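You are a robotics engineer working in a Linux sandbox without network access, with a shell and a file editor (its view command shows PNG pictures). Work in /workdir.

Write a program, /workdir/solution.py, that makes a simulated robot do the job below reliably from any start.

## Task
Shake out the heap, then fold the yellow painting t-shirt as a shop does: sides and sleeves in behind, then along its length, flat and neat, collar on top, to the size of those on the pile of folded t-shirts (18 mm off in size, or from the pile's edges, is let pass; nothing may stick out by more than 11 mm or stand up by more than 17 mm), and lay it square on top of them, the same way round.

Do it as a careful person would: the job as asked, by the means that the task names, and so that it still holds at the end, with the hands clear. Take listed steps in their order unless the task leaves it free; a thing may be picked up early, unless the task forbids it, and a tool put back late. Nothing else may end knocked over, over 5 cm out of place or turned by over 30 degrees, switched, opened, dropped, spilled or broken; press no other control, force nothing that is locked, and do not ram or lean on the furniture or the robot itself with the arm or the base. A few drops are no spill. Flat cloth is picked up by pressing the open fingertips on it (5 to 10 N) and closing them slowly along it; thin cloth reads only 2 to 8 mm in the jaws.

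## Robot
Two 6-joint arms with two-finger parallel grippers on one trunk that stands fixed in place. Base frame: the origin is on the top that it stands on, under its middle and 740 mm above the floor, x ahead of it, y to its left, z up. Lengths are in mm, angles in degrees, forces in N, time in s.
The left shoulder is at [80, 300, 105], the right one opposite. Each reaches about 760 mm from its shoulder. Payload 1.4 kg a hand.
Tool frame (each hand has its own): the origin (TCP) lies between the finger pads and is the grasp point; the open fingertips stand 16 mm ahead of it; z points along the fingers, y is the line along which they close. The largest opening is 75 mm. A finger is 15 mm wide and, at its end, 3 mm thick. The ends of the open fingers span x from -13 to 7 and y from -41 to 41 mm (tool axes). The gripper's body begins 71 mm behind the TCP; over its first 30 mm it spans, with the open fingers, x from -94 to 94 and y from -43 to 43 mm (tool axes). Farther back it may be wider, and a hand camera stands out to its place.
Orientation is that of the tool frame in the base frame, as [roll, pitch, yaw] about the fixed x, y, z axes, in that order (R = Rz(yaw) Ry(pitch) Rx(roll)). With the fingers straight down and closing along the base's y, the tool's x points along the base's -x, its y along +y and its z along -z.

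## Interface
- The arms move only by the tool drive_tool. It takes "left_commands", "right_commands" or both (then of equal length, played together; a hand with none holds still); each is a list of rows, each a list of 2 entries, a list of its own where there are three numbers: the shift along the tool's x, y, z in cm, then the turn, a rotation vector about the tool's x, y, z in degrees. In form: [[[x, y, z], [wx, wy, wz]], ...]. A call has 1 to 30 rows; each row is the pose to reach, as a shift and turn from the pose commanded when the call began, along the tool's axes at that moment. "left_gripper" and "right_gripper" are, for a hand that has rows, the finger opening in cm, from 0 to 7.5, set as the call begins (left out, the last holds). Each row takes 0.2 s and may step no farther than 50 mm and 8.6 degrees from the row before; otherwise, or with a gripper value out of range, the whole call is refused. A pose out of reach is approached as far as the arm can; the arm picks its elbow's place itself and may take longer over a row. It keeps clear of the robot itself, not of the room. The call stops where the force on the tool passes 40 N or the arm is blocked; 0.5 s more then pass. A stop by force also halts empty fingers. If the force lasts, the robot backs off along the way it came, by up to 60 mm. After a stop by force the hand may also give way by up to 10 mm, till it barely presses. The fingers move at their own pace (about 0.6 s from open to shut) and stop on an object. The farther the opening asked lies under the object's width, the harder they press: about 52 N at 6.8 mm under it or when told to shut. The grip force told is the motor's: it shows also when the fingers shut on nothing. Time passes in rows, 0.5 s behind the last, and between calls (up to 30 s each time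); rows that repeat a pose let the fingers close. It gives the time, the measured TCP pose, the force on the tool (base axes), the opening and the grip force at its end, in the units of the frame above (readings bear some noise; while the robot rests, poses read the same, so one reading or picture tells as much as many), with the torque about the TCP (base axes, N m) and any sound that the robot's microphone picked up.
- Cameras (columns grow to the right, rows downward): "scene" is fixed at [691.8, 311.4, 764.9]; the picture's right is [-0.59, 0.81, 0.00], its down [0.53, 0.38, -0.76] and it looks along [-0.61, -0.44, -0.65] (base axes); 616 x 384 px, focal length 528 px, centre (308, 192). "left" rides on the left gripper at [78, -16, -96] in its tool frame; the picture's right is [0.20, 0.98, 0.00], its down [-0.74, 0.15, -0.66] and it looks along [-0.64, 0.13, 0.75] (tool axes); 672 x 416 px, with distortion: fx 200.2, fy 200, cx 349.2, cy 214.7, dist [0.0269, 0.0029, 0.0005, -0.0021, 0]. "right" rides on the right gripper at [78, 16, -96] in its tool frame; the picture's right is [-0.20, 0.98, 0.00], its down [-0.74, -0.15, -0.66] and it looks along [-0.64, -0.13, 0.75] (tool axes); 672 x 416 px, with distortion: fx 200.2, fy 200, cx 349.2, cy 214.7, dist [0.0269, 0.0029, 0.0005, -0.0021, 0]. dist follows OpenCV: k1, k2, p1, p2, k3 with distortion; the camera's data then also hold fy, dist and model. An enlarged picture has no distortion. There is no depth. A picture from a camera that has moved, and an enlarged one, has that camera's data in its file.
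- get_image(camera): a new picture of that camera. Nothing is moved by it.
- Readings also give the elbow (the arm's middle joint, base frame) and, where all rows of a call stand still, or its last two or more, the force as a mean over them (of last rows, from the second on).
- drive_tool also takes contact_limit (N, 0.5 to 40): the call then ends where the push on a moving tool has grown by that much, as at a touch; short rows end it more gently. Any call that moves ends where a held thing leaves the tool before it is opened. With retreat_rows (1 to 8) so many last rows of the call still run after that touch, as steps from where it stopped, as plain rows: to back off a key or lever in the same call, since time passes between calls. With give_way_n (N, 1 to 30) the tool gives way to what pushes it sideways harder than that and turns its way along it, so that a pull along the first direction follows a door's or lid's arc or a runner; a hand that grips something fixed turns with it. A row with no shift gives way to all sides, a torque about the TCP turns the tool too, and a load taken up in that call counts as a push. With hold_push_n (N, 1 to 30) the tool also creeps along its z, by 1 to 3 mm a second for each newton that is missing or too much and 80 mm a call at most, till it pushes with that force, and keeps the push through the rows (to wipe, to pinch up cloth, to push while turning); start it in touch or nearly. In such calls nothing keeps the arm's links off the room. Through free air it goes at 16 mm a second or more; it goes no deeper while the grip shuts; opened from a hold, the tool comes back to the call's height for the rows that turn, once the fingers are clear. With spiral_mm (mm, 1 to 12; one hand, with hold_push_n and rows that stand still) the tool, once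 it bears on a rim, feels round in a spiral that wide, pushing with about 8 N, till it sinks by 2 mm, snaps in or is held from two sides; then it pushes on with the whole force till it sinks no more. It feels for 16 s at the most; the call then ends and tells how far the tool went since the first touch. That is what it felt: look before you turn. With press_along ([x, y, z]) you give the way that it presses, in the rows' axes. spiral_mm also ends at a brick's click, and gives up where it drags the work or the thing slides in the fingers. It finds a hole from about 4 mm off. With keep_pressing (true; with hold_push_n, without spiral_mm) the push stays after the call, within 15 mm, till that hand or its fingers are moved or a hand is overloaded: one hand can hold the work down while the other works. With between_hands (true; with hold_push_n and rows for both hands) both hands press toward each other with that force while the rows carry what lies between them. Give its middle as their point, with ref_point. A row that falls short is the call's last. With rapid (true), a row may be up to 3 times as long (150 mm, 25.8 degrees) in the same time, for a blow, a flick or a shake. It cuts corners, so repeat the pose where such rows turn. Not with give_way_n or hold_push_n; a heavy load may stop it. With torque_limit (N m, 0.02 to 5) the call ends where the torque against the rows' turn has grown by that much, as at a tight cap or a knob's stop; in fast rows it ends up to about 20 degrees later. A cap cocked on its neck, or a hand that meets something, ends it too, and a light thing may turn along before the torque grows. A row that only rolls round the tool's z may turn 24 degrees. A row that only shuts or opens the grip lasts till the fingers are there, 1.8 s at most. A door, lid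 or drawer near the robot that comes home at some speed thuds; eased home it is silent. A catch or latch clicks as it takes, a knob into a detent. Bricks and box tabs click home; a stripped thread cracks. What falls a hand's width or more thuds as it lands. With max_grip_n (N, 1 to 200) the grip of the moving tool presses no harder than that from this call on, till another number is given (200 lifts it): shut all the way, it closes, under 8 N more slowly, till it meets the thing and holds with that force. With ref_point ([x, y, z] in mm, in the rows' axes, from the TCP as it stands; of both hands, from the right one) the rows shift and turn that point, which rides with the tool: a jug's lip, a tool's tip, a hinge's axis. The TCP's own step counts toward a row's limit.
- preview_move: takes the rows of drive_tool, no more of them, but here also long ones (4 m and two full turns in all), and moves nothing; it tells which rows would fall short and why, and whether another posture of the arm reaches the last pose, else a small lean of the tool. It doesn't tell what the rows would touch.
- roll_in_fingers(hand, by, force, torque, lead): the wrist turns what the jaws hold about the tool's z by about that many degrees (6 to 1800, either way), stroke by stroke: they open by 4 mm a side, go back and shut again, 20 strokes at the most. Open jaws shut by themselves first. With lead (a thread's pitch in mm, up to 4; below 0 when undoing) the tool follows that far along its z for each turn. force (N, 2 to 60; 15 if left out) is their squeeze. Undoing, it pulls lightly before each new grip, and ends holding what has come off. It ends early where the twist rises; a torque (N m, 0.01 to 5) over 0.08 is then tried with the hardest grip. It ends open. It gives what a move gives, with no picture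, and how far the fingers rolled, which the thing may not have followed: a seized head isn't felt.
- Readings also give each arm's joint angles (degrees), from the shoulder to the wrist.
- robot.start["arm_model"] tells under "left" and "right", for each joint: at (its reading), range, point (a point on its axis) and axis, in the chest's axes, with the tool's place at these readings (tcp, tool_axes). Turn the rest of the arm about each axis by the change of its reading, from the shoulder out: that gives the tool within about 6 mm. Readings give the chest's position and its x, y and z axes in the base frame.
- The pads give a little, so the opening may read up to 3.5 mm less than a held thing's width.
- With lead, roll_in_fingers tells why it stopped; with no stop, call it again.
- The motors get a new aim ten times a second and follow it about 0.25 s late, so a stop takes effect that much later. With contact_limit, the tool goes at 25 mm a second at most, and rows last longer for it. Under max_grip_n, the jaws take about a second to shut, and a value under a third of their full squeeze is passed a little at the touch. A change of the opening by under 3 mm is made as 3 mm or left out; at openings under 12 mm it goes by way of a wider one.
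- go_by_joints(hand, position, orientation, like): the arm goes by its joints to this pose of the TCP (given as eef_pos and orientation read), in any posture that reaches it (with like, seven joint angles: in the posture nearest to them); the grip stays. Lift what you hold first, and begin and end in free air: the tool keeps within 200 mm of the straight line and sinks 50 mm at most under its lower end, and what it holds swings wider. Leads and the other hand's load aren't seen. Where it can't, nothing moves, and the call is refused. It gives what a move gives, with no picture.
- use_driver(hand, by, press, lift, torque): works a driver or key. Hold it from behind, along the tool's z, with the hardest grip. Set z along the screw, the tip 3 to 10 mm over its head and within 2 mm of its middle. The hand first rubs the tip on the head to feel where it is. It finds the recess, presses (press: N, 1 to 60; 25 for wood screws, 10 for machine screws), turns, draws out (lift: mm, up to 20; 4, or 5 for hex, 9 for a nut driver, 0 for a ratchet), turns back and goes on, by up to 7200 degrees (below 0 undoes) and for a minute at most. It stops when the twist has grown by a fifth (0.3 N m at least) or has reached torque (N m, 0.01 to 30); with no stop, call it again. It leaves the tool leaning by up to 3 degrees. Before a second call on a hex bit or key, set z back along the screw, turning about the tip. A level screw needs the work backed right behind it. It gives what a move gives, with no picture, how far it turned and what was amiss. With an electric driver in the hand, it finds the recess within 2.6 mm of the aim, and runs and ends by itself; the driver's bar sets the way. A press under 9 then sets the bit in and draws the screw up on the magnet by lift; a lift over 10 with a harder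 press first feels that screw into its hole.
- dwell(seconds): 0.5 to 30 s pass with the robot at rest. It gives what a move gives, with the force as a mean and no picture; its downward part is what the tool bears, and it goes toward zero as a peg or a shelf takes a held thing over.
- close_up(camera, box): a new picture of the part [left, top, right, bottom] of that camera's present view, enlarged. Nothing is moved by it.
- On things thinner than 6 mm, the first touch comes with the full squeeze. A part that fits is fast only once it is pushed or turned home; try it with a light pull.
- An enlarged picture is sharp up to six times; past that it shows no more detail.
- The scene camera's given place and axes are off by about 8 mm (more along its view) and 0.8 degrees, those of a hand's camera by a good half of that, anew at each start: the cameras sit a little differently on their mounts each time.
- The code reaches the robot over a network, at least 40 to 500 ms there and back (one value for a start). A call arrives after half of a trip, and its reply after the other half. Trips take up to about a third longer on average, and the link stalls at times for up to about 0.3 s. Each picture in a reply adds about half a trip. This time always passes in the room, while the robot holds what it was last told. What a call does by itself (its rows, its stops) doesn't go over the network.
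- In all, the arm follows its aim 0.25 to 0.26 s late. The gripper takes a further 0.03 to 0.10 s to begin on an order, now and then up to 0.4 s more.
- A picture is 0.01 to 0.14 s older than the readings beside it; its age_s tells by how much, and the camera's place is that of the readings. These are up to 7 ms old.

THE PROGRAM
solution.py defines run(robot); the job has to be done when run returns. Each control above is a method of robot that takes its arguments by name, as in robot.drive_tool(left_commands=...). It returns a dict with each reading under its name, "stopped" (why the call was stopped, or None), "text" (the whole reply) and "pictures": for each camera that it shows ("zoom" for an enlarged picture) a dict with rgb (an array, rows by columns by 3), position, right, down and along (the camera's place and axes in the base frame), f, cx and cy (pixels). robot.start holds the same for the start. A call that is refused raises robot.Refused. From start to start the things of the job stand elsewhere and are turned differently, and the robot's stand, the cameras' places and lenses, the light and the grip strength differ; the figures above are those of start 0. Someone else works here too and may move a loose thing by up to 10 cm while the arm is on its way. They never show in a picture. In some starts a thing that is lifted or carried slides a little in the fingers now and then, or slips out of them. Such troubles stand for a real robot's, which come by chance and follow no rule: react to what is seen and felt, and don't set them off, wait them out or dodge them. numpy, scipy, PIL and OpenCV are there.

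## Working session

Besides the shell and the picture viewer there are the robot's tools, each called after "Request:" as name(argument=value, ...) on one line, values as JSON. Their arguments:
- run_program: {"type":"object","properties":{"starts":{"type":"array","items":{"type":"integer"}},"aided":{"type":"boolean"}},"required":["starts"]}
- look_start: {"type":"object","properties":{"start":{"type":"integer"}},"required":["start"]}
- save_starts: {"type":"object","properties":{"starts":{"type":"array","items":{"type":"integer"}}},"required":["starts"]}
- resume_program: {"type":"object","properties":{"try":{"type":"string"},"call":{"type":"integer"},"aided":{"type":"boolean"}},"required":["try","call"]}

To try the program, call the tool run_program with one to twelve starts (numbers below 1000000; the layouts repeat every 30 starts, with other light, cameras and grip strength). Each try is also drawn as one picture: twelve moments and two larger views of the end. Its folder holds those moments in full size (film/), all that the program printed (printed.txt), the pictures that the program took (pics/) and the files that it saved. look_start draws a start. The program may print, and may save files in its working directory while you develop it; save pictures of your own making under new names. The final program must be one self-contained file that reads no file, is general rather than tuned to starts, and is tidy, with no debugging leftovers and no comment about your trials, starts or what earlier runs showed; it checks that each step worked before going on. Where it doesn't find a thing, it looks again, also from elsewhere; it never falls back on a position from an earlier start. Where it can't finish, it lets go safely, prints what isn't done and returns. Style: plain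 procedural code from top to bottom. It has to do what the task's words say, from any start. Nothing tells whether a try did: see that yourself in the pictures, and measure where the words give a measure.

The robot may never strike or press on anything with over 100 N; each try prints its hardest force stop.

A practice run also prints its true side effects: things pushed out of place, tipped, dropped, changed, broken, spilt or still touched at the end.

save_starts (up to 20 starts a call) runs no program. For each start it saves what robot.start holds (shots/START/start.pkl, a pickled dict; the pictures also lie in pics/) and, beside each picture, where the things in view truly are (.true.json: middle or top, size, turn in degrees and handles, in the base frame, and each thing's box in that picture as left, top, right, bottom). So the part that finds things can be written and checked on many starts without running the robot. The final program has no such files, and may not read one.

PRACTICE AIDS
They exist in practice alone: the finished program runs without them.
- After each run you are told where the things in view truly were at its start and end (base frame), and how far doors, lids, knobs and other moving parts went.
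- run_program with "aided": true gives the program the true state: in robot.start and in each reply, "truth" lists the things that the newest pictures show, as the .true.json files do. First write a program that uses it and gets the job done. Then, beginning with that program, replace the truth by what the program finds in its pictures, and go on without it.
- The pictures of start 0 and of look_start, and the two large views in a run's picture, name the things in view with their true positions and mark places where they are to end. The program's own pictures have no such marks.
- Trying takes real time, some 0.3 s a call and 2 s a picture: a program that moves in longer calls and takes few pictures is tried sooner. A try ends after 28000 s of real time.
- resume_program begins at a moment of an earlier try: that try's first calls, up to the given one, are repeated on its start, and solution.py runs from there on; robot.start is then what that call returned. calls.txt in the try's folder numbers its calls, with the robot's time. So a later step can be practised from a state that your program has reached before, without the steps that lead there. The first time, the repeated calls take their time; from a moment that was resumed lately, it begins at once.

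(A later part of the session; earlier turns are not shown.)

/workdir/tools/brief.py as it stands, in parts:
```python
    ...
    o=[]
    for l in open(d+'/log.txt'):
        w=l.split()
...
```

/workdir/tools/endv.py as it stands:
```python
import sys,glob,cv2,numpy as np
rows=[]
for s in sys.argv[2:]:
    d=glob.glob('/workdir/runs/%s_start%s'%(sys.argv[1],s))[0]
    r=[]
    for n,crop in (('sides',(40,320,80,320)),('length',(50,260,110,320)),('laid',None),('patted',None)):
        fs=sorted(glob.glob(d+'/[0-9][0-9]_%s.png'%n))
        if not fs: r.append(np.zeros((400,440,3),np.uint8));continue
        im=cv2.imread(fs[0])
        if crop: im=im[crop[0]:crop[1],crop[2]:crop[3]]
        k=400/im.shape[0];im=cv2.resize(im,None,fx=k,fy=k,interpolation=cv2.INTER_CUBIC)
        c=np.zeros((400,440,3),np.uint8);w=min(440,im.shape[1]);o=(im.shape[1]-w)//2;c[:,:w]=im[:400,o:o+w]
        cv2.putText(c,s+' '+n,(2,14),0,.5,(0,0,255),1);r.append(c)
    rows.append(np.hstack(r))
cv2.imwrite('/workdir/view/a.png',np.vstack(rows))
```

```bash
cd /workdir && for r in 031 030; do grep -H -E "^(feel|floor)" runs/${r}_start*/log.txt | sed -e 's#runs/##; s#/log.txt##' | cut -c1-210; done; grep -h -E "^(ONPILE|   TC|placed)" runs/031_start*/log.txt runs/032_start*/log.txt | cut -c1-200
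```

```text
031_start69:feel t=305.1/2001 | l [302  94  30] e[-1  3 -7]/1 tilt56 F[0 5 8] o42.9 g0 | r [ 284 -137   25] e[ 0  0 -2]/0 tilt54 F[-2  0  3] o41.6 g0 c188 
031_start69:floor {'left': np.float64(1.9740871589828508), 'right': np.float64(-3.2469212905950418)}
031_start70:feel t=235.7/1612 | l [300  98  27] e[-1  1 -4]/1 tilt56 F[-1  7  9] o41.3 g0 | r [ 335 -130   34] e[  1   0 -11]/3 tilt60 F[ -1 -14  16] o41.6 g0 c187 
031_start70:floor {'left': np.float64(-0.5896952166907106), 'right': np.float64(6.841327844451694)}
031_start83:feel t=433.5/2642 | l [326  86  33] e[  4   2 -10]/2 tilt58 F[ 0 12 15] o41.5 g0 | r [ 320 -136   25] e[ 0 -3 -2]/0 tilt53 F[ 1 -1  1] o41.9 g0 c179 
031_start83:floor {'left': np.float64(5.080529789310923), 'right': np.float64(-3.269345349225958)}
031_start87:feel t=432.9/2646 | l [331 105  34] e[ -1   1 -11]/3 tilt58 F[-1  7 11] o42.6 g0 | r [ 335 -131   27] e[ 0 -1 -4]/0 tilt55 F[ 0 -4  6] o41.6 g0 c192 
031_start87:floor {'left': np.float64(6.248252432103147), 'right': np.float64(-0.5386960746050171)}
placed {'left': [5.0, -1.0], 'right': [-3.0, 1.0]} far 105
ONPILE laid [[14, 11], [25, 20], [-3, 10], [6, 14]] size [219 262] off [-7  2] 0.3 out [7. 5.]
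   TC [[-119, 120], [103, 120], [98, -108], [-103, -122]] red [368.0, 426.0, 31.0] 4.0 top 89.0
ONPILE patted [[12, 13], [27, 18], [-1, 12], [9, 16]] size [222 262] off [-6  1] -0.6 out [7. 5.]
   TC [[-119, 123], [103, 125], [98, -114], [-105, -128]] red [368.0, 426.0, 31.0] 4.0 top 81.0
ONPILE patted [[12, 13], [27, 20], [-1, 13], [9, 17]] size [222 264] off [-7  1] -0.8 out [6. 5.]
   TC [[-119, 123], [103, 125], [98, -114], [-105, -128]] red [368.0, 426.0, 31.0] 4.0 top 81.0
placed {'left': [5.0, 0.0], 'right': [0.0, 1.0]} far 105
ONPILE laid [[30, -14], [13, -3], [0, 8], [3, -2]] size [219 220] off [ 2 -4] 5.6 out [10.  4.]
   TC [[-97, 112], [125, 96], [98, -117], [-97, -91]] red [309.0, 395.0, 31.0] 10.0 top 85.0
ONPILE patted [[27, -7], [16, 0], [2, 13], [0, 3]] size [219 231] off [ 2 -4] 3.0 out [9. 5.]
   TC [[-95, 115], [122, 101], [98, -122], [-96, -95]] red [309.0, 395.0, 31.0] 10.0 top 74.0
ONPILE patted [[27, -7], [15, 0], [1, 13], [0, 3]] size [218 231] off [ 2 -4] 3.0 out [9. 5.]
   TC [[-95, 115], [122, 101], [98, -122], [-96, -95]] red [309.0, 395.0, 31.0] 10.0 top 74.0
placed {'left': [6.0, -2.0], 'right': [-1.0, -1.0]} far 105
ONPILE laid [[26, -16], [13, 4], [5, 6], [-10, 0]] size [220 215] off [ 7 -6] -0.4 out [14. 19.]
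   TC [[-107, 118], [123, 95], [98, -105], [-80, -103]] red [359.0, 364.0, 31.0] 21.0 top 91.0
ONPILE patted [[25, -9], [14, 8], [5, 9], [-9, 3]] size [221 228] off [ 6 -4] -0.8 out [ 9. 17.]
   TC [[-106, 119], [121, 101], [108, -97], [-80, -104]] red [359.0, 364.0, 31.0] 21.0 top 75.0
ONPILE patted [[25, -9], [14, 8], [5, 10], [-9, 4]] size [221 228] off [ 6 -4] -0.7 out [ 9. 15.]
   TC [[-106, 119], [121, 101], [108, -97], [-80, -104]] red [359.0, 364.0, 31.0] 21.0 top 75.0
placed {'left': [5.0, 0.0], 'right': [-3.0, 2.0]} far 80
ONPILE laid [[26, -19], [25, -24], [8, -2], [10, -1]] size [238 203] off [-2 -8] 1.9 out [10.  7.]
   TC [[-102, 78], [125, 93], [113, -89], [-99, -92]] red [368.0, 417.0, 31.0] 17.0 top 87.0
ONPILE patted [[21, -16], [24, -19], [7, 0], [11, 2]] size [238 207] off [-3 -8] 0.6 out [7. 7.]
   TC [[-113, 70], [121, 96], [116, -94], [-98, -100]] red [368.0, 417.0, 31.0] 17.0 top 75.0
ONPILE patted [[22, -17], [24, -19], [7, 1], [10, 2]] size [238 207] off [-2 -9] 0.6 out [7. 6.]
   TC [[-113, 70], [121, 96], [116, -94], [-98, -100]] red [368.0, 417.0, 31.0] 17.0 top 75.0
placed {'left': [5.0, -1.0], 'right': [-1.0, 0.0]} far 105
ONPILE laid [[23, -15], [-34, -12], [9, 0], [-32, -4]] size [192 224] off [26 -6] 3.7 out [11.  5.]
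   TC [[125, 101], [110, -122], [-83, -101], [-74, 105]] red [325.0, 445.0, 31.0] -16.0 top 87.0
ONPILE drawn [[16, -3], [-23, 0], [11, -18], [-24, -22]] size [201 222] off [18  8] 1.4 out [5. 4.]
   TC [[123, 118], [122, -98], [-87, -83], [-72, 115]] red [325.0, 445.0, 31.0] -16.0 top 79.0
ONPILE patted [[14, 0], [-21, 3], [9, -14], [-20, -16]] size [202 229] off [15  7] 1.8 out [7. 6.]
   TC [[121, 120], [124, -101], [-87, -88], [-73, 118]] red [325.0, 445.0, 31.0] -16.0 top 72.0
placed {'left': [7.0, -1.0], 'right': [0.0, 2.0]} far 105
ONPILE laid [[14, -23], [-25, -14], [-4, 6], [-11, -1]] size [194 217] off [10 -8] 9.5 out [ 8. 10.]
   TC [[111, 88], [100, -129], [-91, -100], [-79, 98]] red [334.0, 449.0, 31.0] -20.0 top 82.0
ONPILE drawn [[9, -17], [-26, -4], [-3, -3], [-4, -17]] size [194 213] off [9 0] 7.9 out [12.  5.]
   TC [[118, 95], [114, -106], [-96, -86], [-68, 114]] red [334.0, 449.0, 31.0] -20.0 top 78.0
ONPILE patted [[8, -11], [-25, -3], [-4, -2], [-5, -12]] size [194 221] off [9 0] 7.3 out [11.  4.]
   TC [[119, 93], [118, -111], [-97, -92], [-69, 114]] red [334.0, 449.0, 31.0] -20.0 top 73.0
ONPILE patted [[7, -12], [-25, -4], [-4, -2], [-5, -11]] size [194 221] off [9 0] 7.4 out [11.  3.]
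   TC [[119, 93], [118, -111], [-97, -92], [-69, 114]] red [334.0, 449.0, 31.0] -20.0 top 73.0
placed {'left': [5.0, 1.0], 'right': [-2.0, 3.0]} far 75
ONPILE laid [[2, -13], [5, -26], [-6, 0], [-31, -9]] size [202 229] off [ 7 -8] -4.1 out [13.  7.]
   TC [[-111, 74], [100, 115], [113, -106], [-76, -104]] red [368.0, 417.0, 31.0] 17.0 top 92.0
ONPILE drawn [[0, -5], [-3, -9], [-7, -9], [-17, -23]] size [206 228] off [3 6] 0.6 out [10.  7.]
   TC [[-108, 97], [98, 119], [104, -100], [-95, -81]] red [368.0, 417.0, 31.0] 17.0 top 86.0
ONPILE patted [[0, -3], [-3, -6], [-1, -2], [-15, -12]] size [208 237] off [4 2] -0.7 out [8. 7.]
   TC [[-108, 97], [101, 117], [110, -104], [-93, -90]] red [368.0, 417.0, 31.0] 17.0 top 78.0
placed {'left': [6.0, -1.0], 'right': [-2.0, 1.0]} far 105
ONPILE laid [[2, -23], [-9, -33], [-2, 2], [-35, -14]] size [187 212] off [12 -9] -0.7 out [13. 12.]
   TC [[-97, 70], [98, 100], [92, -120], [-64, -113]] red [322.0, 417.0, 31.0] 8.0 top 93.0
ONPILE drawn [[2, -4], [-18, -10], [-14, -26], [-25, -29]] size [187 212] off [10 11] 1.6 out [7. 3.]
   TC [[-92, 108], [97, 113], [97, -90], [-79, -86]] red [322.0, 417.0, 31.0] 8.0 top 90.0
ONPILE patted [[2, -2], [-18, -6], [-10, -21], [-26, -25]] size [188 219] off [10 10] 1.4 out [4. 2.]
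   TC [[-91, 109], [98, 112], [96, -92], [-76, -90]] red [322.0, 417.0, 31.0] 8.0 top 84.0
placed {'left': [6.0, -2.0], 'right': [-1.0, 1.0]} far 105
ONPILE laid [[40, -8], [5, 3], [-5, -6], [-25, -33]] size [226 216] off [8 8] 14.1 out [19.  5.]
   TC [[-58, 127], [146, 87], [95, -108], [-116, -31]] red [324.0, 383.0, 31.0] -7.0 top 95.0
ONPILE laid [[39, -8], [5, 3], [-5, -5], [-26, -31]] size [226 220] off [8 8] 14.0 out [19.  4.]
   TC [[-58, 127], [146, 87], [95, -108], [-116, -31]] red [324.0, 383.0, 31.0] -7.0 top 95.0
```

```bash
cd /workdir && cat tools/snaps.py; for s in 61 106 117; do echo "== $s"; grep -A14 "^carry {" runs/032_start$s/log.txt | cut -c1-200; done; python3 tools/endv.py 032 61 106 112 117
```

```text
import sys,glob,cv2,numpy as np
rows=[]
for s in sys.argv[2:]:
    d=glob.glob('/workdir/runs/%s_start%s*'%(sys.argv[1],s))[0];r=[]
    for f in sorted(glob.glob(d+'/snap*.jpg'))[2:6]:
        im=cv2.imread(f);im=np.vstack([im[20:360,90:610],im[20:360,742:1262]]);im=cv2.resize(im,None,fx=.72,fy=.72,interpolation=cv2.INTER_AREA)
        cv2.putText(im,s+' '+f.split('/')[-1],(2,14),0,.5,(0,0,255),1);r.append(im)
    rows.append(np.hstack(r))
cv2.imwrite('/workdir/view/a.png',np.vstack(rows))
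== 61
carry {'left': [56.0, -39.0], 'right': [-53.0, -40.0]} size [190. 238.]
carry t=429.8/2408 | l [322 146 206] e[0 0 1]/1 tilt54 F[-3 -1 -4] o10.7 g39 | r [335   6 204] e[-1  0  3]/0 tilt59 F[-4  0 -2] o7.6 g42 c97 
carry t=435.4/2499 | l [371 486 215] e[-1  4 -1]/1 tilt17 F[-2 -2 -2] o9.7 g44 | r [383 364 195] e[3 0 5]/1 tilt83 F[-2 -3 -1] o6.9 g49 c76 
carry t=438.5/2563 | l [307 484 142] e[-1 -1 -2]/0 tilt2 F[-2 -2  0] o9.7 g44 | r [326 354 128] e[-3 -1  1]/1 tilt73 F[4 7 0] o6.9 g50 c84 
carry t=441.1/2618 | l [265 487  73] e[ 1 -2 -4]/0 tilt35 F[-2 -2  3] o9.4 g43 | r [290 350  65] e[-1 -2 -2]/1 tilt68 F[-3 -6 -1] o6.9 g49 c87 
placed {'left': [6.0, -1.0], 'right': [-2.0, 1.0]} far 105
open t=443.0/2659 | l [267 484  80] e[ 0  0 -1]/0 tilt29 F[2 6 0] o26.5 g0 | r [289 347  70] e[0 1 2]/0 tilt68 F[-3 -5 -1] o26.0 g0 c85 
off t=444.8/2680 | l [248 527 152] e[-1  0 -1]/0 tilt1 F[ 0  1 -1] o26.5 g0 | r [293 293 140] e[-1  0  1]/0 tilt68 F[-5 -6 -1] o26.0 g0 c109 
aside t=448.3/2684 | r [ 379 -452  323] e[3 2 3]/0 tilt45 F[ 3 -1  4] o75.0 g0 c537 
pile t=450.4/2685 | l [308 400 315] e[2 0 1]/0 tilt42 F[ 0 -1 -2] o74.5 g0 | r [ 378 -452  322] e[4 1 3]/0 tilt45 F[1 0 3] o75.0 g0 c478 
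pile t=452.7/2689 | l [429 590 290] e[-1  2  1]/0 tilt42 F[-2 -3 -3] o74.5 g0 c548 
beside 0.0
ONPILE laid [[2, -23], [-9, -33], [-2, 2], [-35, -14]] size [187 212] off [12 -9] -0.7 out [13. 12.]
   T [[308, 377, 75], [278, 500, 69], [264, 502, 71], [279, 407, 73]] [228, 426, 43] 0.23 93.0
   TC [[-97, 70], [98, 100], [92, -120], [-64, -113]] red [322.0, 417.0, 31.0] 8.0 top 93.0
== 106
carry {'left': [53.0, -35.0], 'right': [-57.0, -45.0]} size [198. 230.]
carry t=422.7/2377 | l [332 156 206] e[-1  0  1]/1 tilt52 F[-1  0 -3] o8.6 g41 | r [339  16 203] e[-2  1  3]/1 tilt60 F[-6 -2 -3] o6.6 g44 c96 
carry t=427.4/2459 | l [403 473 211] e[5 8 2]/2 tilt17 F[-2 -3 -2] o7.8 g43 | r [364 359 195] e[3 0 5]/1 tilt83 F[-6 -8  0] o6.6 g44 c58 
carry t=430.1/2499 | l [345 500 141] e[1 2 0]/2 tilt2 F[4 2 1] o7.8 g43 | r [306 379 128] e[-2  0  1]/0 tilt77 F[1 3 0] o6.6 g43 c40 
carry t=432.3/2535 | l [310 521  74] e[ 0 -2 -4]/2 tilt24 F[-1 -2  4] o7.8 g43 | r [271 390  71] e[-1 -2 -3]/1 tilt74 F[1 1 2] o6.6 g44 c37 
placed {'left': [5.0, -1.0], 'right': [-1.0, 0.0]} far 105
open t=433.7/2559 | l [313 521  80] e[-2 -5  1]/0 tilt13 F[2 3 0] o25.7 g0 | r [270 388  74] e[1 1 2]/0 tilt74 F[ 1  2 -2] o26.5 g0 c34 
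off t=435.2/2575 | l [296 568 150] e[-2 -5  1]/0 tilt5 F[-3 -3 -2] o25.7 g0 | r [280 336 137] e[1 0 4]/1 tilt68 F[-1 -1 -2] o26.5 g0 c74 
aside t=438.8/2577 | r [ 387 -449  321] e[-5 -1  5]/1 tilt44 F[ 0  0 -3] o74.9 g0 c546 
pile t=441.1/2579 | l [319 448 325] e[-3 -5  1]/1 tilt50 F[-2 -3 -3] o74.5 g0 c520 
pile t=443.3/2582 | l [436 572 289] e[-2 -5  1]/0 tilt34 F[0 0 0] o74.5 g0 c540 
beside 0.0
ONPILE laid [[23, -15], [-34, -12], [9, 0], [-32, -4]] size [192 224] off [26 -6] 3.7 out [11.  5.]
   T [[256, 468, 52], [273, 490, 49], [293, 522, 51], [315, 446, 64]] [237, 497, 43] 0.25 87.0
   TC [[125, 101], [110, -122], [-83, -101], [-74, 105]] red [325.0, 445.0, 31.0] -16.0 top 87.0
== 117
carry {'left': [56.0, -42.0], 'right': [-58.0, -39.0]} size [202. 236.]
carry t=396.6/2179 | l [329 155 206] e[0 0 1]/0 tilt55 F[-3 -1 -2] o7.2 g46 | r [344   8 205] e[1 2 2]/0 tilt56 F[-3  0 -1] o5.0 g48 c104 
carry t=401.6/2254 | l [378 484 213] e[0 3 1]/1 tilt17 F[-2 -3 -3] o6.5 g43 | r [412 361 194] e[1 0 5]/1 tilt83 F[-7 -9 -2] o4.7 g47 c69 
carry t=404.1/2289 | l [344 477 141] e[2 0 0]/1 tilt1 F[5 2 2] o6.5 g42 | r [382 348 127] e[-1 -1  1]/0 tilt76 F[3 3 0] o4.7 g47 c90 
carry t=406.9/2343 | l [307 477  70] e[ 0 -2 -2]/0 tilt38 F[ 0 -1  3] o6.5 g42 | r [352 339  68] e[-2 -2 -3]/1 tilt69 F[6 7 0] o4.7 g47 c101 
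placed {'left': [5.0, 1.0], 'right': [-2.0, 3.0]} far 75
open t=408.5/2404 | l [307 475  78] e[0 0 0]/0 tilt38 F[-1 -1 -2] o26.3 g0 | r [349 336  73] e[0 1 1]/0 tilt70 F[ 7  9 -2] o25.9 g0 c102 
off t=410.4/2424 | l [286 516 151] e[ 0 -1  0]/0 tilt2 F[-3 -2 -2] o26.3 g0 | r [352 281 139] e[1 2 2]/1 tilt67 F[ 0  0 -1] o25.9 g0 c148 
aside t=413.7/2427 | r [ 382 -453  326] e[ 0  3 -1]/0 tilt45 F[2 0 1] o74.9 g0 c539 
pile t=415.8/2429 | l [344 374 314] e[ 1 -2  2]/0 tilt42 F[2 1 3] o74.9 g0 c490 
pile t=418.0/2432 | l [436 611 288] e[-1 -2  1]/0 tilt34 F[-3 -3 -2] o74.9 g0 c556 
beside 0.0
ONPILE laid [[2, -13], [5, -26], [-6, 0], [-31, -9]] size [202 229] off [ 7 -8] -4.1 out [13.  7.]
   T [[308, 393, 56], [292, 430, 53], [307, 439, 53], [337, 379, 52]] [265, 407, 44] 0.25 92.0
   TC [[-111, 74], [100, 115], [113, -106], [-76, -104]] red [368.0, 417.0, 31.0] 17.0 top 92.0
```

View /workdir/view/a.png

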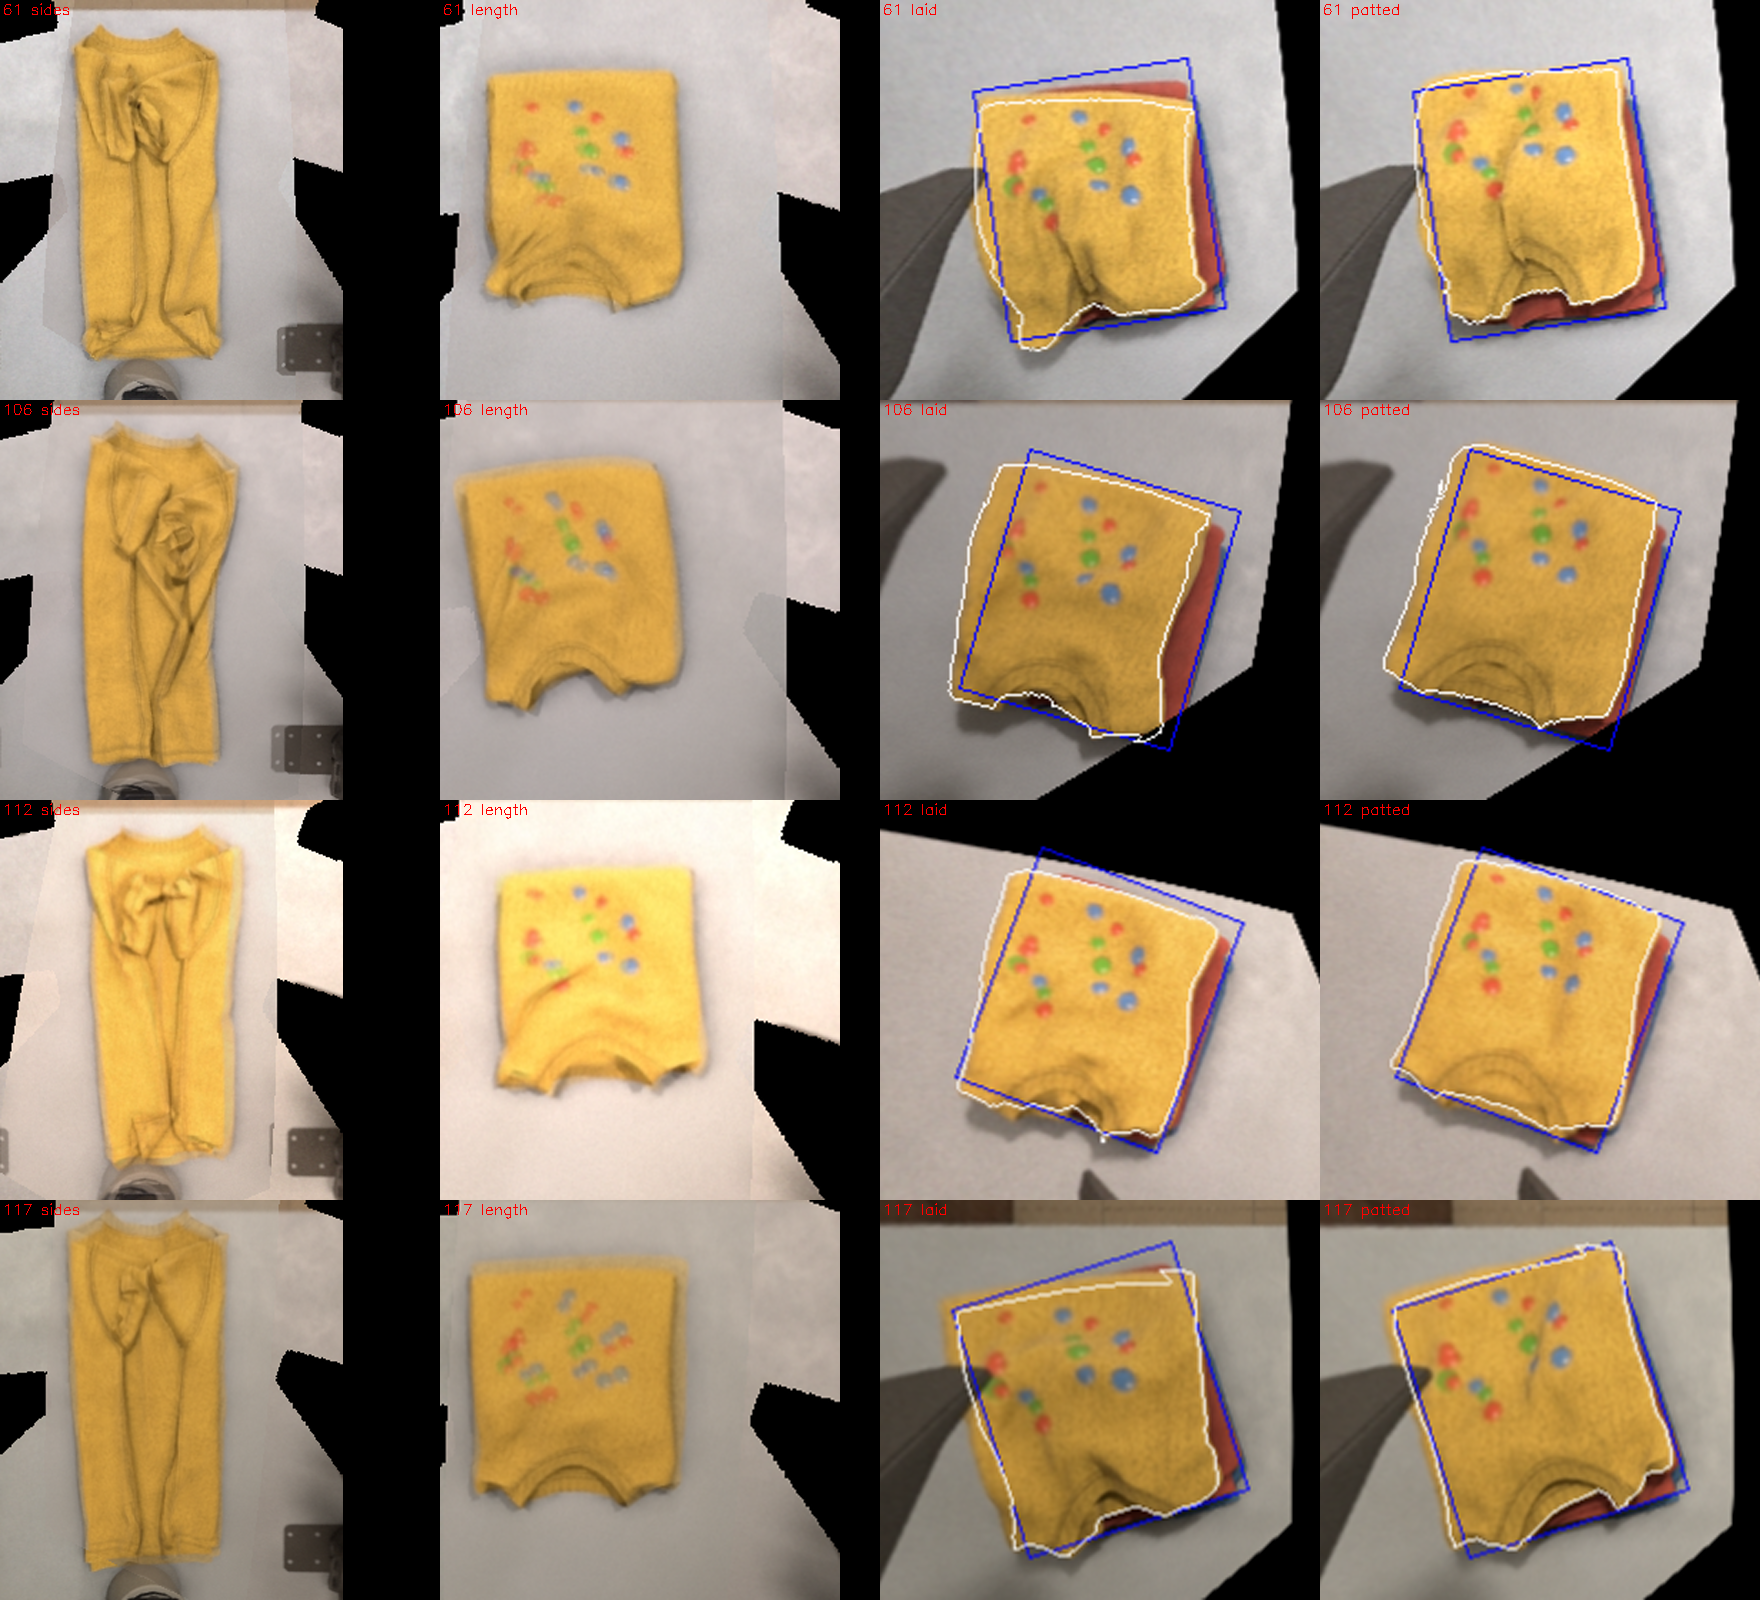

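```bash
cd /workdir && W=240 C=8 python3 tools/seq.py 032 116 60
```

```text
(no output)
```

View /workdir/view/a.png

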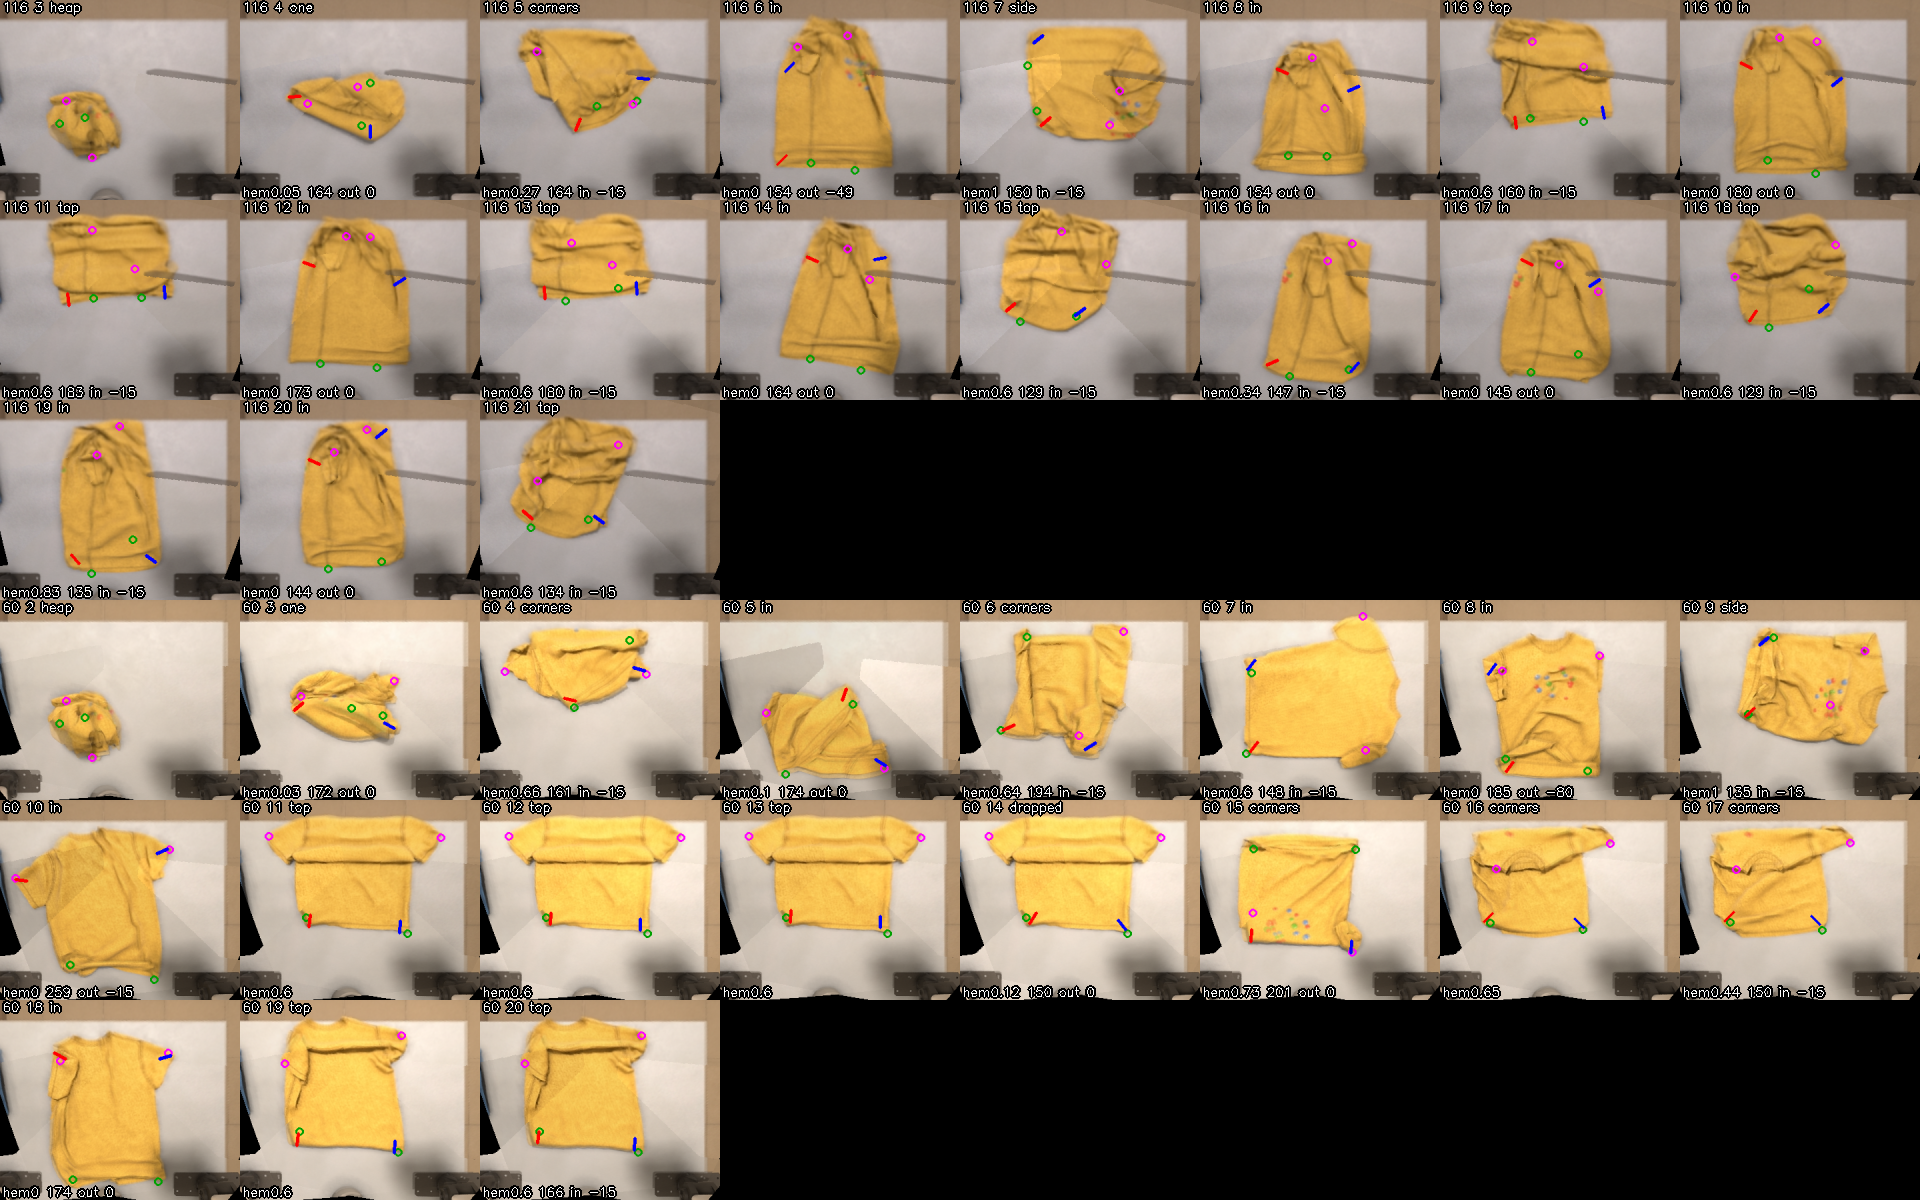

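```bash
cd /workdir && grep -B3 -A3 "STOP" runs/032_start60/log.txt | cut -c1-260 | head -60; echo; grep -B4 -A2 "STOP" runs/032_start67/log.txt runs/032_start98/log.txt runs/032_start66/log.txt -h | cut -c1-260
```

```text
grips 0.6 {'left': ([257, 111], -4), 'right': ([239, -160], -4)}
over t=338.9/1907 | l [254 120  97] e[ 4 -8 -6]/3 tilt5 F[1 4 1] o36.4 g0 | r [ 236 -170   92] e[ 4  9 -1]/2 tilt5 F[ 0 -7 -1] o35.8 g0 c76 
     NOTE the left forearm leant on something, up to 10 N
press t=340.2/1909 | l [249 126  98] e[  9 -14 -83]/4 tilt7 F[0 1 0] o36.4 g0 | r [ 237 -167   78] e[  3   6 -63]/1 tilt5 F[ 0  0 -1] o35.8 g0 c75 STOP stopped in row 2 (right hand): the arm was blocked; the commanded pose is now the measured one
     NOTE left hand out of reach, approached as far as the arm can: row 1 (row 1: the arm would meet the other arm; short by 43.0 mm and 0.0 degrees) the right forearm leant on something, up to 15 N stopped in row 2 (right hand): the arm was blocked; the comma
shut t=342.4/1910 | l [250 124  98] e[-1  1  0]/0 tilt7 F[ 1 -2  0] o0.0 g23 | r [ 238 -167   78] e[0 0 0]/0 tilt5 F[-1 -3  0] o0.0 g20 c75 
open t=343.8/1912 | l [250 124  98] e[-1  1  0]/0 tilt7 F[ 2 -1  1] o36.0 g0 | r [ 238 -167   79] e[-1  0 -1]/0 tilt5 F[-1 -2 -1] o36.0 g0 c75 
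--
VIEW 12 top area 0.69 t 348.8
   T [[219, -183, 11], [268, 122, 4], [511, 234, 2], [508, -282, 8]] [575, -20, -38] 0.73 28.0
grips 0.6 {'left': ([264, 108], -3), 'right': ([246, -161], -3)}
over t=353.9/1922 | l [268 106 106] e[ -4   2 -15]/16 tilt3 F[1 1 0] o36.0 g0 | r [ 251 -156  107] e[ -5  -5 -16]/15 tilt5 F[ 0  0 -1] o36.2 g0 c83 STOP stopped in row 13 (left hand): the arm was blocked (arm near the other arm); the commanded pose is now the 
     NOTE the left forearm leant on something, up to 6 N stopped in row 13 (left hand): the arm was blocked (arm near the other arm); the commanded pose is now the measured one
open t=355.1/1923 c83 
off t=356.5/1924 | l [269 108 177] e[-1  0 -1]/0 tilt6 F[ 0  1 -3] o36.0 g0 | r [ 250 -155  178] e[ 0 -2 -1]/0 tilt7 F[ 0  0 -2] o36.2 g0 c96 
--
VIEW 19 top area 0.68 t 526.0
   T [[163, -155, 2], [226, 141, 2], [429, 186, 25], [513, -164, 8]] [542, 63, 2] 0.68 41.0
grips 0.6 {'left': ([201, 147], -4), 'right': ([179, -144], -4)}
over t=531.2/2989 | l [201 146  96] e[ 0  1 -5]/3 tilt4 F[-1  4 -2] o35.8 g0 | r [ 177 -145   96] e[ 2  1 -5]/2 tilt5 F[2 2 0] o36.0 g0 c86 STOP stopped in row 13 (right hand): the arm was blocked (forearm on the other arm); the commanded pose is now the measu
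     NOTE the left forearm leant on something, up to 11 N stopped in row 13 (right hand): the arm was blocked (forearm on the other arm); the commanded pose is now the measured one
open t=532.4/2990 c86 
off t=533.9/2991 | l [202 148 166] e[-2  0  0]/1 tilt4 F[ 1 -2  1] o35.8 g0 | r [ 177 -146  166] e[0 0 0]/0 tilt5 F[ 0  0 -1] o36.0 g0 c115 

over t=183.4/864 | l [397 270 133] e[-1 -1 -1]/0 tilt3 F[0 0 1] o36.5 g0 | r [243  45  92] e[ 1  1 -1]/0 tilt4 F[-2 -2 -1] o35.7 g0 c89 
press t=185.1/870 | l [397 269  57] e[ 0  0 -1]/0 tilt3 F[1 0 2] o36.5 g0 | r [244  46  19] e[ 0  0 -4]/0 tilt4 F[1 4 6] o35.7 g0 c95 
shut t=187.1/884 | l [396 269  57] e[ 1  0 -1]/0 tilt3 F[-2  0  0] o0.0 g29 | r [246  44  18] e[-2  1 -3]/0 tilt4 F[-3 -3  4] o2.7 g52 c95 
lift t=188.4/893 | l [397 269  75] e[0 0 1]/0 tilt3 F[-1  1 -2] o0.0 g29 | r [246  45  75] e[-2  0  1]/1 tilt3 F[-1 -2 -2] o2.7 g52 c83 
back t=190.0/903 | l [397 269  51] e[ -1   0 -23]/2 tilt4 F[-3 -1 12] o0.0 g0 | r [246  46  33] e[-2  0 -5]/0 tilt4 F[ 0 -1 -1] o2.7 g52 c84 STOP stopped in row 2 (left hand): the force on the tool passed its limit at 44 N (the readings are from after the stop
     NOTE stopped in row 2 (left hand): the force on the tool passed its limit at 44 N (the readings are from after the stop); the commanded pose is now the measured one
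open t=191.4/911 | l [408 268  52] e[-11   1  -1]/2 tilt6 F[ 1 -3 16] o35.7 g0 | r [246  46  33] e[0 0 0]/0 tilt4 F[1 3 1] o35.7 g0 c85 
--
over t=201.9/927 | l [394 261 132] e[0 1 0]/0 tilt3 F[-2  1  1] o36.1 g0 | r [244  50  92] e[ 1  0 -1]/0 tilt4 F[ 0 -1  0] o35.7 g0 c76 
press t=203.6/932 | l [393 261  58] e[ 0  1 -2]/0 tilt3 F[3 0 1] o36.1 g0 | r [244  50  19] e[ 0  0 -4]/0 tilt4 F[0 2 7] o35.7 g0 c80 
shut t=205.6/947 | l [392 262  57] e[ 2  1 -1]/0 tilt3 F[-2  1  2] o0.0 g18 | r [244  49  19] e[ 1  2 -4]/1 tilt4 F[2 4 8] o3.4 g52 c80 
lift t=206.9/958 | l [393 262  76] e[0 1 0]/0 tilt3 F[-4  1 -2] o0.0 g19 | r [244  50  76] e[0 1 0]/0 tilt4 F[-2 -4 -2] o3.4 g52 c71 
back t=208.4/971 | l [395 262  53] e[ -2   1 -25]/1 tilt4 F[ 0 -1  7] o0.0 g0 | r [244  51  40] e[  1   0 -12]/0 tilt4 F[-1 -2 -1] o3.4 g53 c70 STOP stopped in row 2 (left hand): the force on the tool passed its limit at 40 N (the readings are from after the s
     NOTE stopped in row 2 (left hand): the force on the tool passed its limit at 40 N (the readings are from after the stop); the commanded pose is now the measured one
open t=209.8/979 | l [403 260  54] e[-8  1 -1]/2 tilt6 F[ 2 -1  8] o35.7 g0 | r [244  51  40] e[0 0 0]/0 tilt4 F[-1 -1  0] o36.5 g0 c71 
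--
stretch t=102.3/565 | l [368  98 393] e[ 1 13 -4]/3 tilt52 F[-2 -5 -2] o3.2 g57 | r [ 369 -142  392] e[  0 -17  -2]/5 tilt49 F[4 6 4] o2.8 g57 c164 
half 117 in -15
high t=104.0/578 | l [363 104 504] e[4 7 2]/3 tilt77 F[-1 -2 -5] o3.2 g57 | r [ 364 -129  506] e[  3 -10   2]/4 tilt72 F[ 0  2 -1] o2.7 g57 c189 
shake t=106.4/606 | l [363 105 505] e[4 7 1]/2 tilt78 F[-1 -4 -5] o3.2 g56 | r [ 365 -130  508] e[  1 -10   0]/3 tilt73 F[-2  4 -4] o2.7 g57 c191 
lay t=111.4/653 | l [202  89  82] e[-52  13 -16]/4 tilt2 F[ 3 -2  0] o3.1 g57 | r [ 185 -121   79] e[-35 -11 -13]/3 tilt1 F[-1  1  0] o2.4 g57 c56 STOP stopped in row 20 (left hand): the arm was blocked; the commanded pose is now the measured one
     NOTE left hand out of reach, approached as far as the arm can: row 20 (row 20: the arm would meet the other arm; short by 43.0 mm and 0.0 degrees) the right forearm leant on something, up to 24 N stopped in row 20 (left hand): the arm was blocked; the com
down t=112.5/661 | l [191  94  57] e[-76   8 -33]/4 tilt2 F[ 9 -2 -1] o3.1 g56 | r [ 179 -127   56] e[-64  -6 -32]/3 tilt1 F[-3  3  2] o2.4 g56 c62 
--
half 131 in -15
high t=215.9/1184 | l [365 116 506] e[2 8 0]/3 tilt78 F[-2 -5 -6] o3.5 g57 | r [ 362 -142  506] e[  4 -10   1]/3 tilt76 F[2 4 5] o2.3 g46 c215 
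shake t=218.3/1203 | l [365 116 509] e[ 2  8 -2]/2 tilt78 F[-1 -4 -4] o3.3 g57 | r [ 362 -144  507] e[ 4 -9  0]/3 tilt77 F[-1  3 -5] o2.3 g46 c217 
lay t=223.3/1244 | l [155 107  66] e[-5  8  0]/2 tilt2 F[ 0  0 -2] o3.1 g57 | r [ 153 -136   64] e[ -3 -10   2]/2 tilt0 F[1 3 1] o2.3 g46 c94 
down t=225.1/1261 | l [132 106  28] e[-17   3  -4]/3 tilt4 F[-1  0  3] o3.0 g57 | r [ 126 -137   28] e[-11  -3  -4]/3 tilt3 F[-1 -1  3] o2.3 g47 c89 STOP stopped in row 4 (right hand): the arm was blocked (forearm on the other arm); the commanded pose is now t
     NOTE left hand out of reach, approached as far as the arm can: row 4 (row 4: the arm would meet the other arm; short by 15.0 mm and 0.0 degrees) the right forearm leant on something, up to 33 N stopped in row 4 (right hand): the arm was blocked (forearm o
open t=226.4/1275 | l [132 107  28] e[0 0 0]/0 tilt4 F[0 0 2] o35.9 g0 | r [ 127 -138   27] e[-1  1  0]/1 tilt3 F[-1 -2  2] o36.3 g0 c88 
--
flip right out 173 at 55 fold 96 bite 6
over t=253.8/1335 | r [ 191 -175   90] e[2 7 1]/0 tilt2 F[0 0 2] o35.1 g0 c394 
press t=255.4/1340 | r [ 194 -170   19] e[-1  2 -4]/0 tilt2 F[ 3 -2 22] o34.8 g0 c394 
shut t=257.1/1350 | r [ 193 -162   19] e[ 0 -6 -4]/2 tilt4 F[ 2  0 19] o1.8 g48 c389 
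arc t=259.6/1373 | r [192 -41  62] e[ -2  23 -31]/6 tilt17 F[-1 -1 -1] o1.8 g48 c234 STOP stopped in row 9 (right hand): the force on the tool passed its limit at 40 N (the readings are from after the stop); the commanded pose is now the measured one
     NOTE stopped in row 9 (right hand): the force on the tool passed its limit at 40 N (the readings are from after the stop); the commanded pose is now the measured one
open t=260.8/1380 | r [192 -40  62] e[0 0 0]/0 tilt17 F[ 0 -2 -1] o35.7 g0 c233 
```

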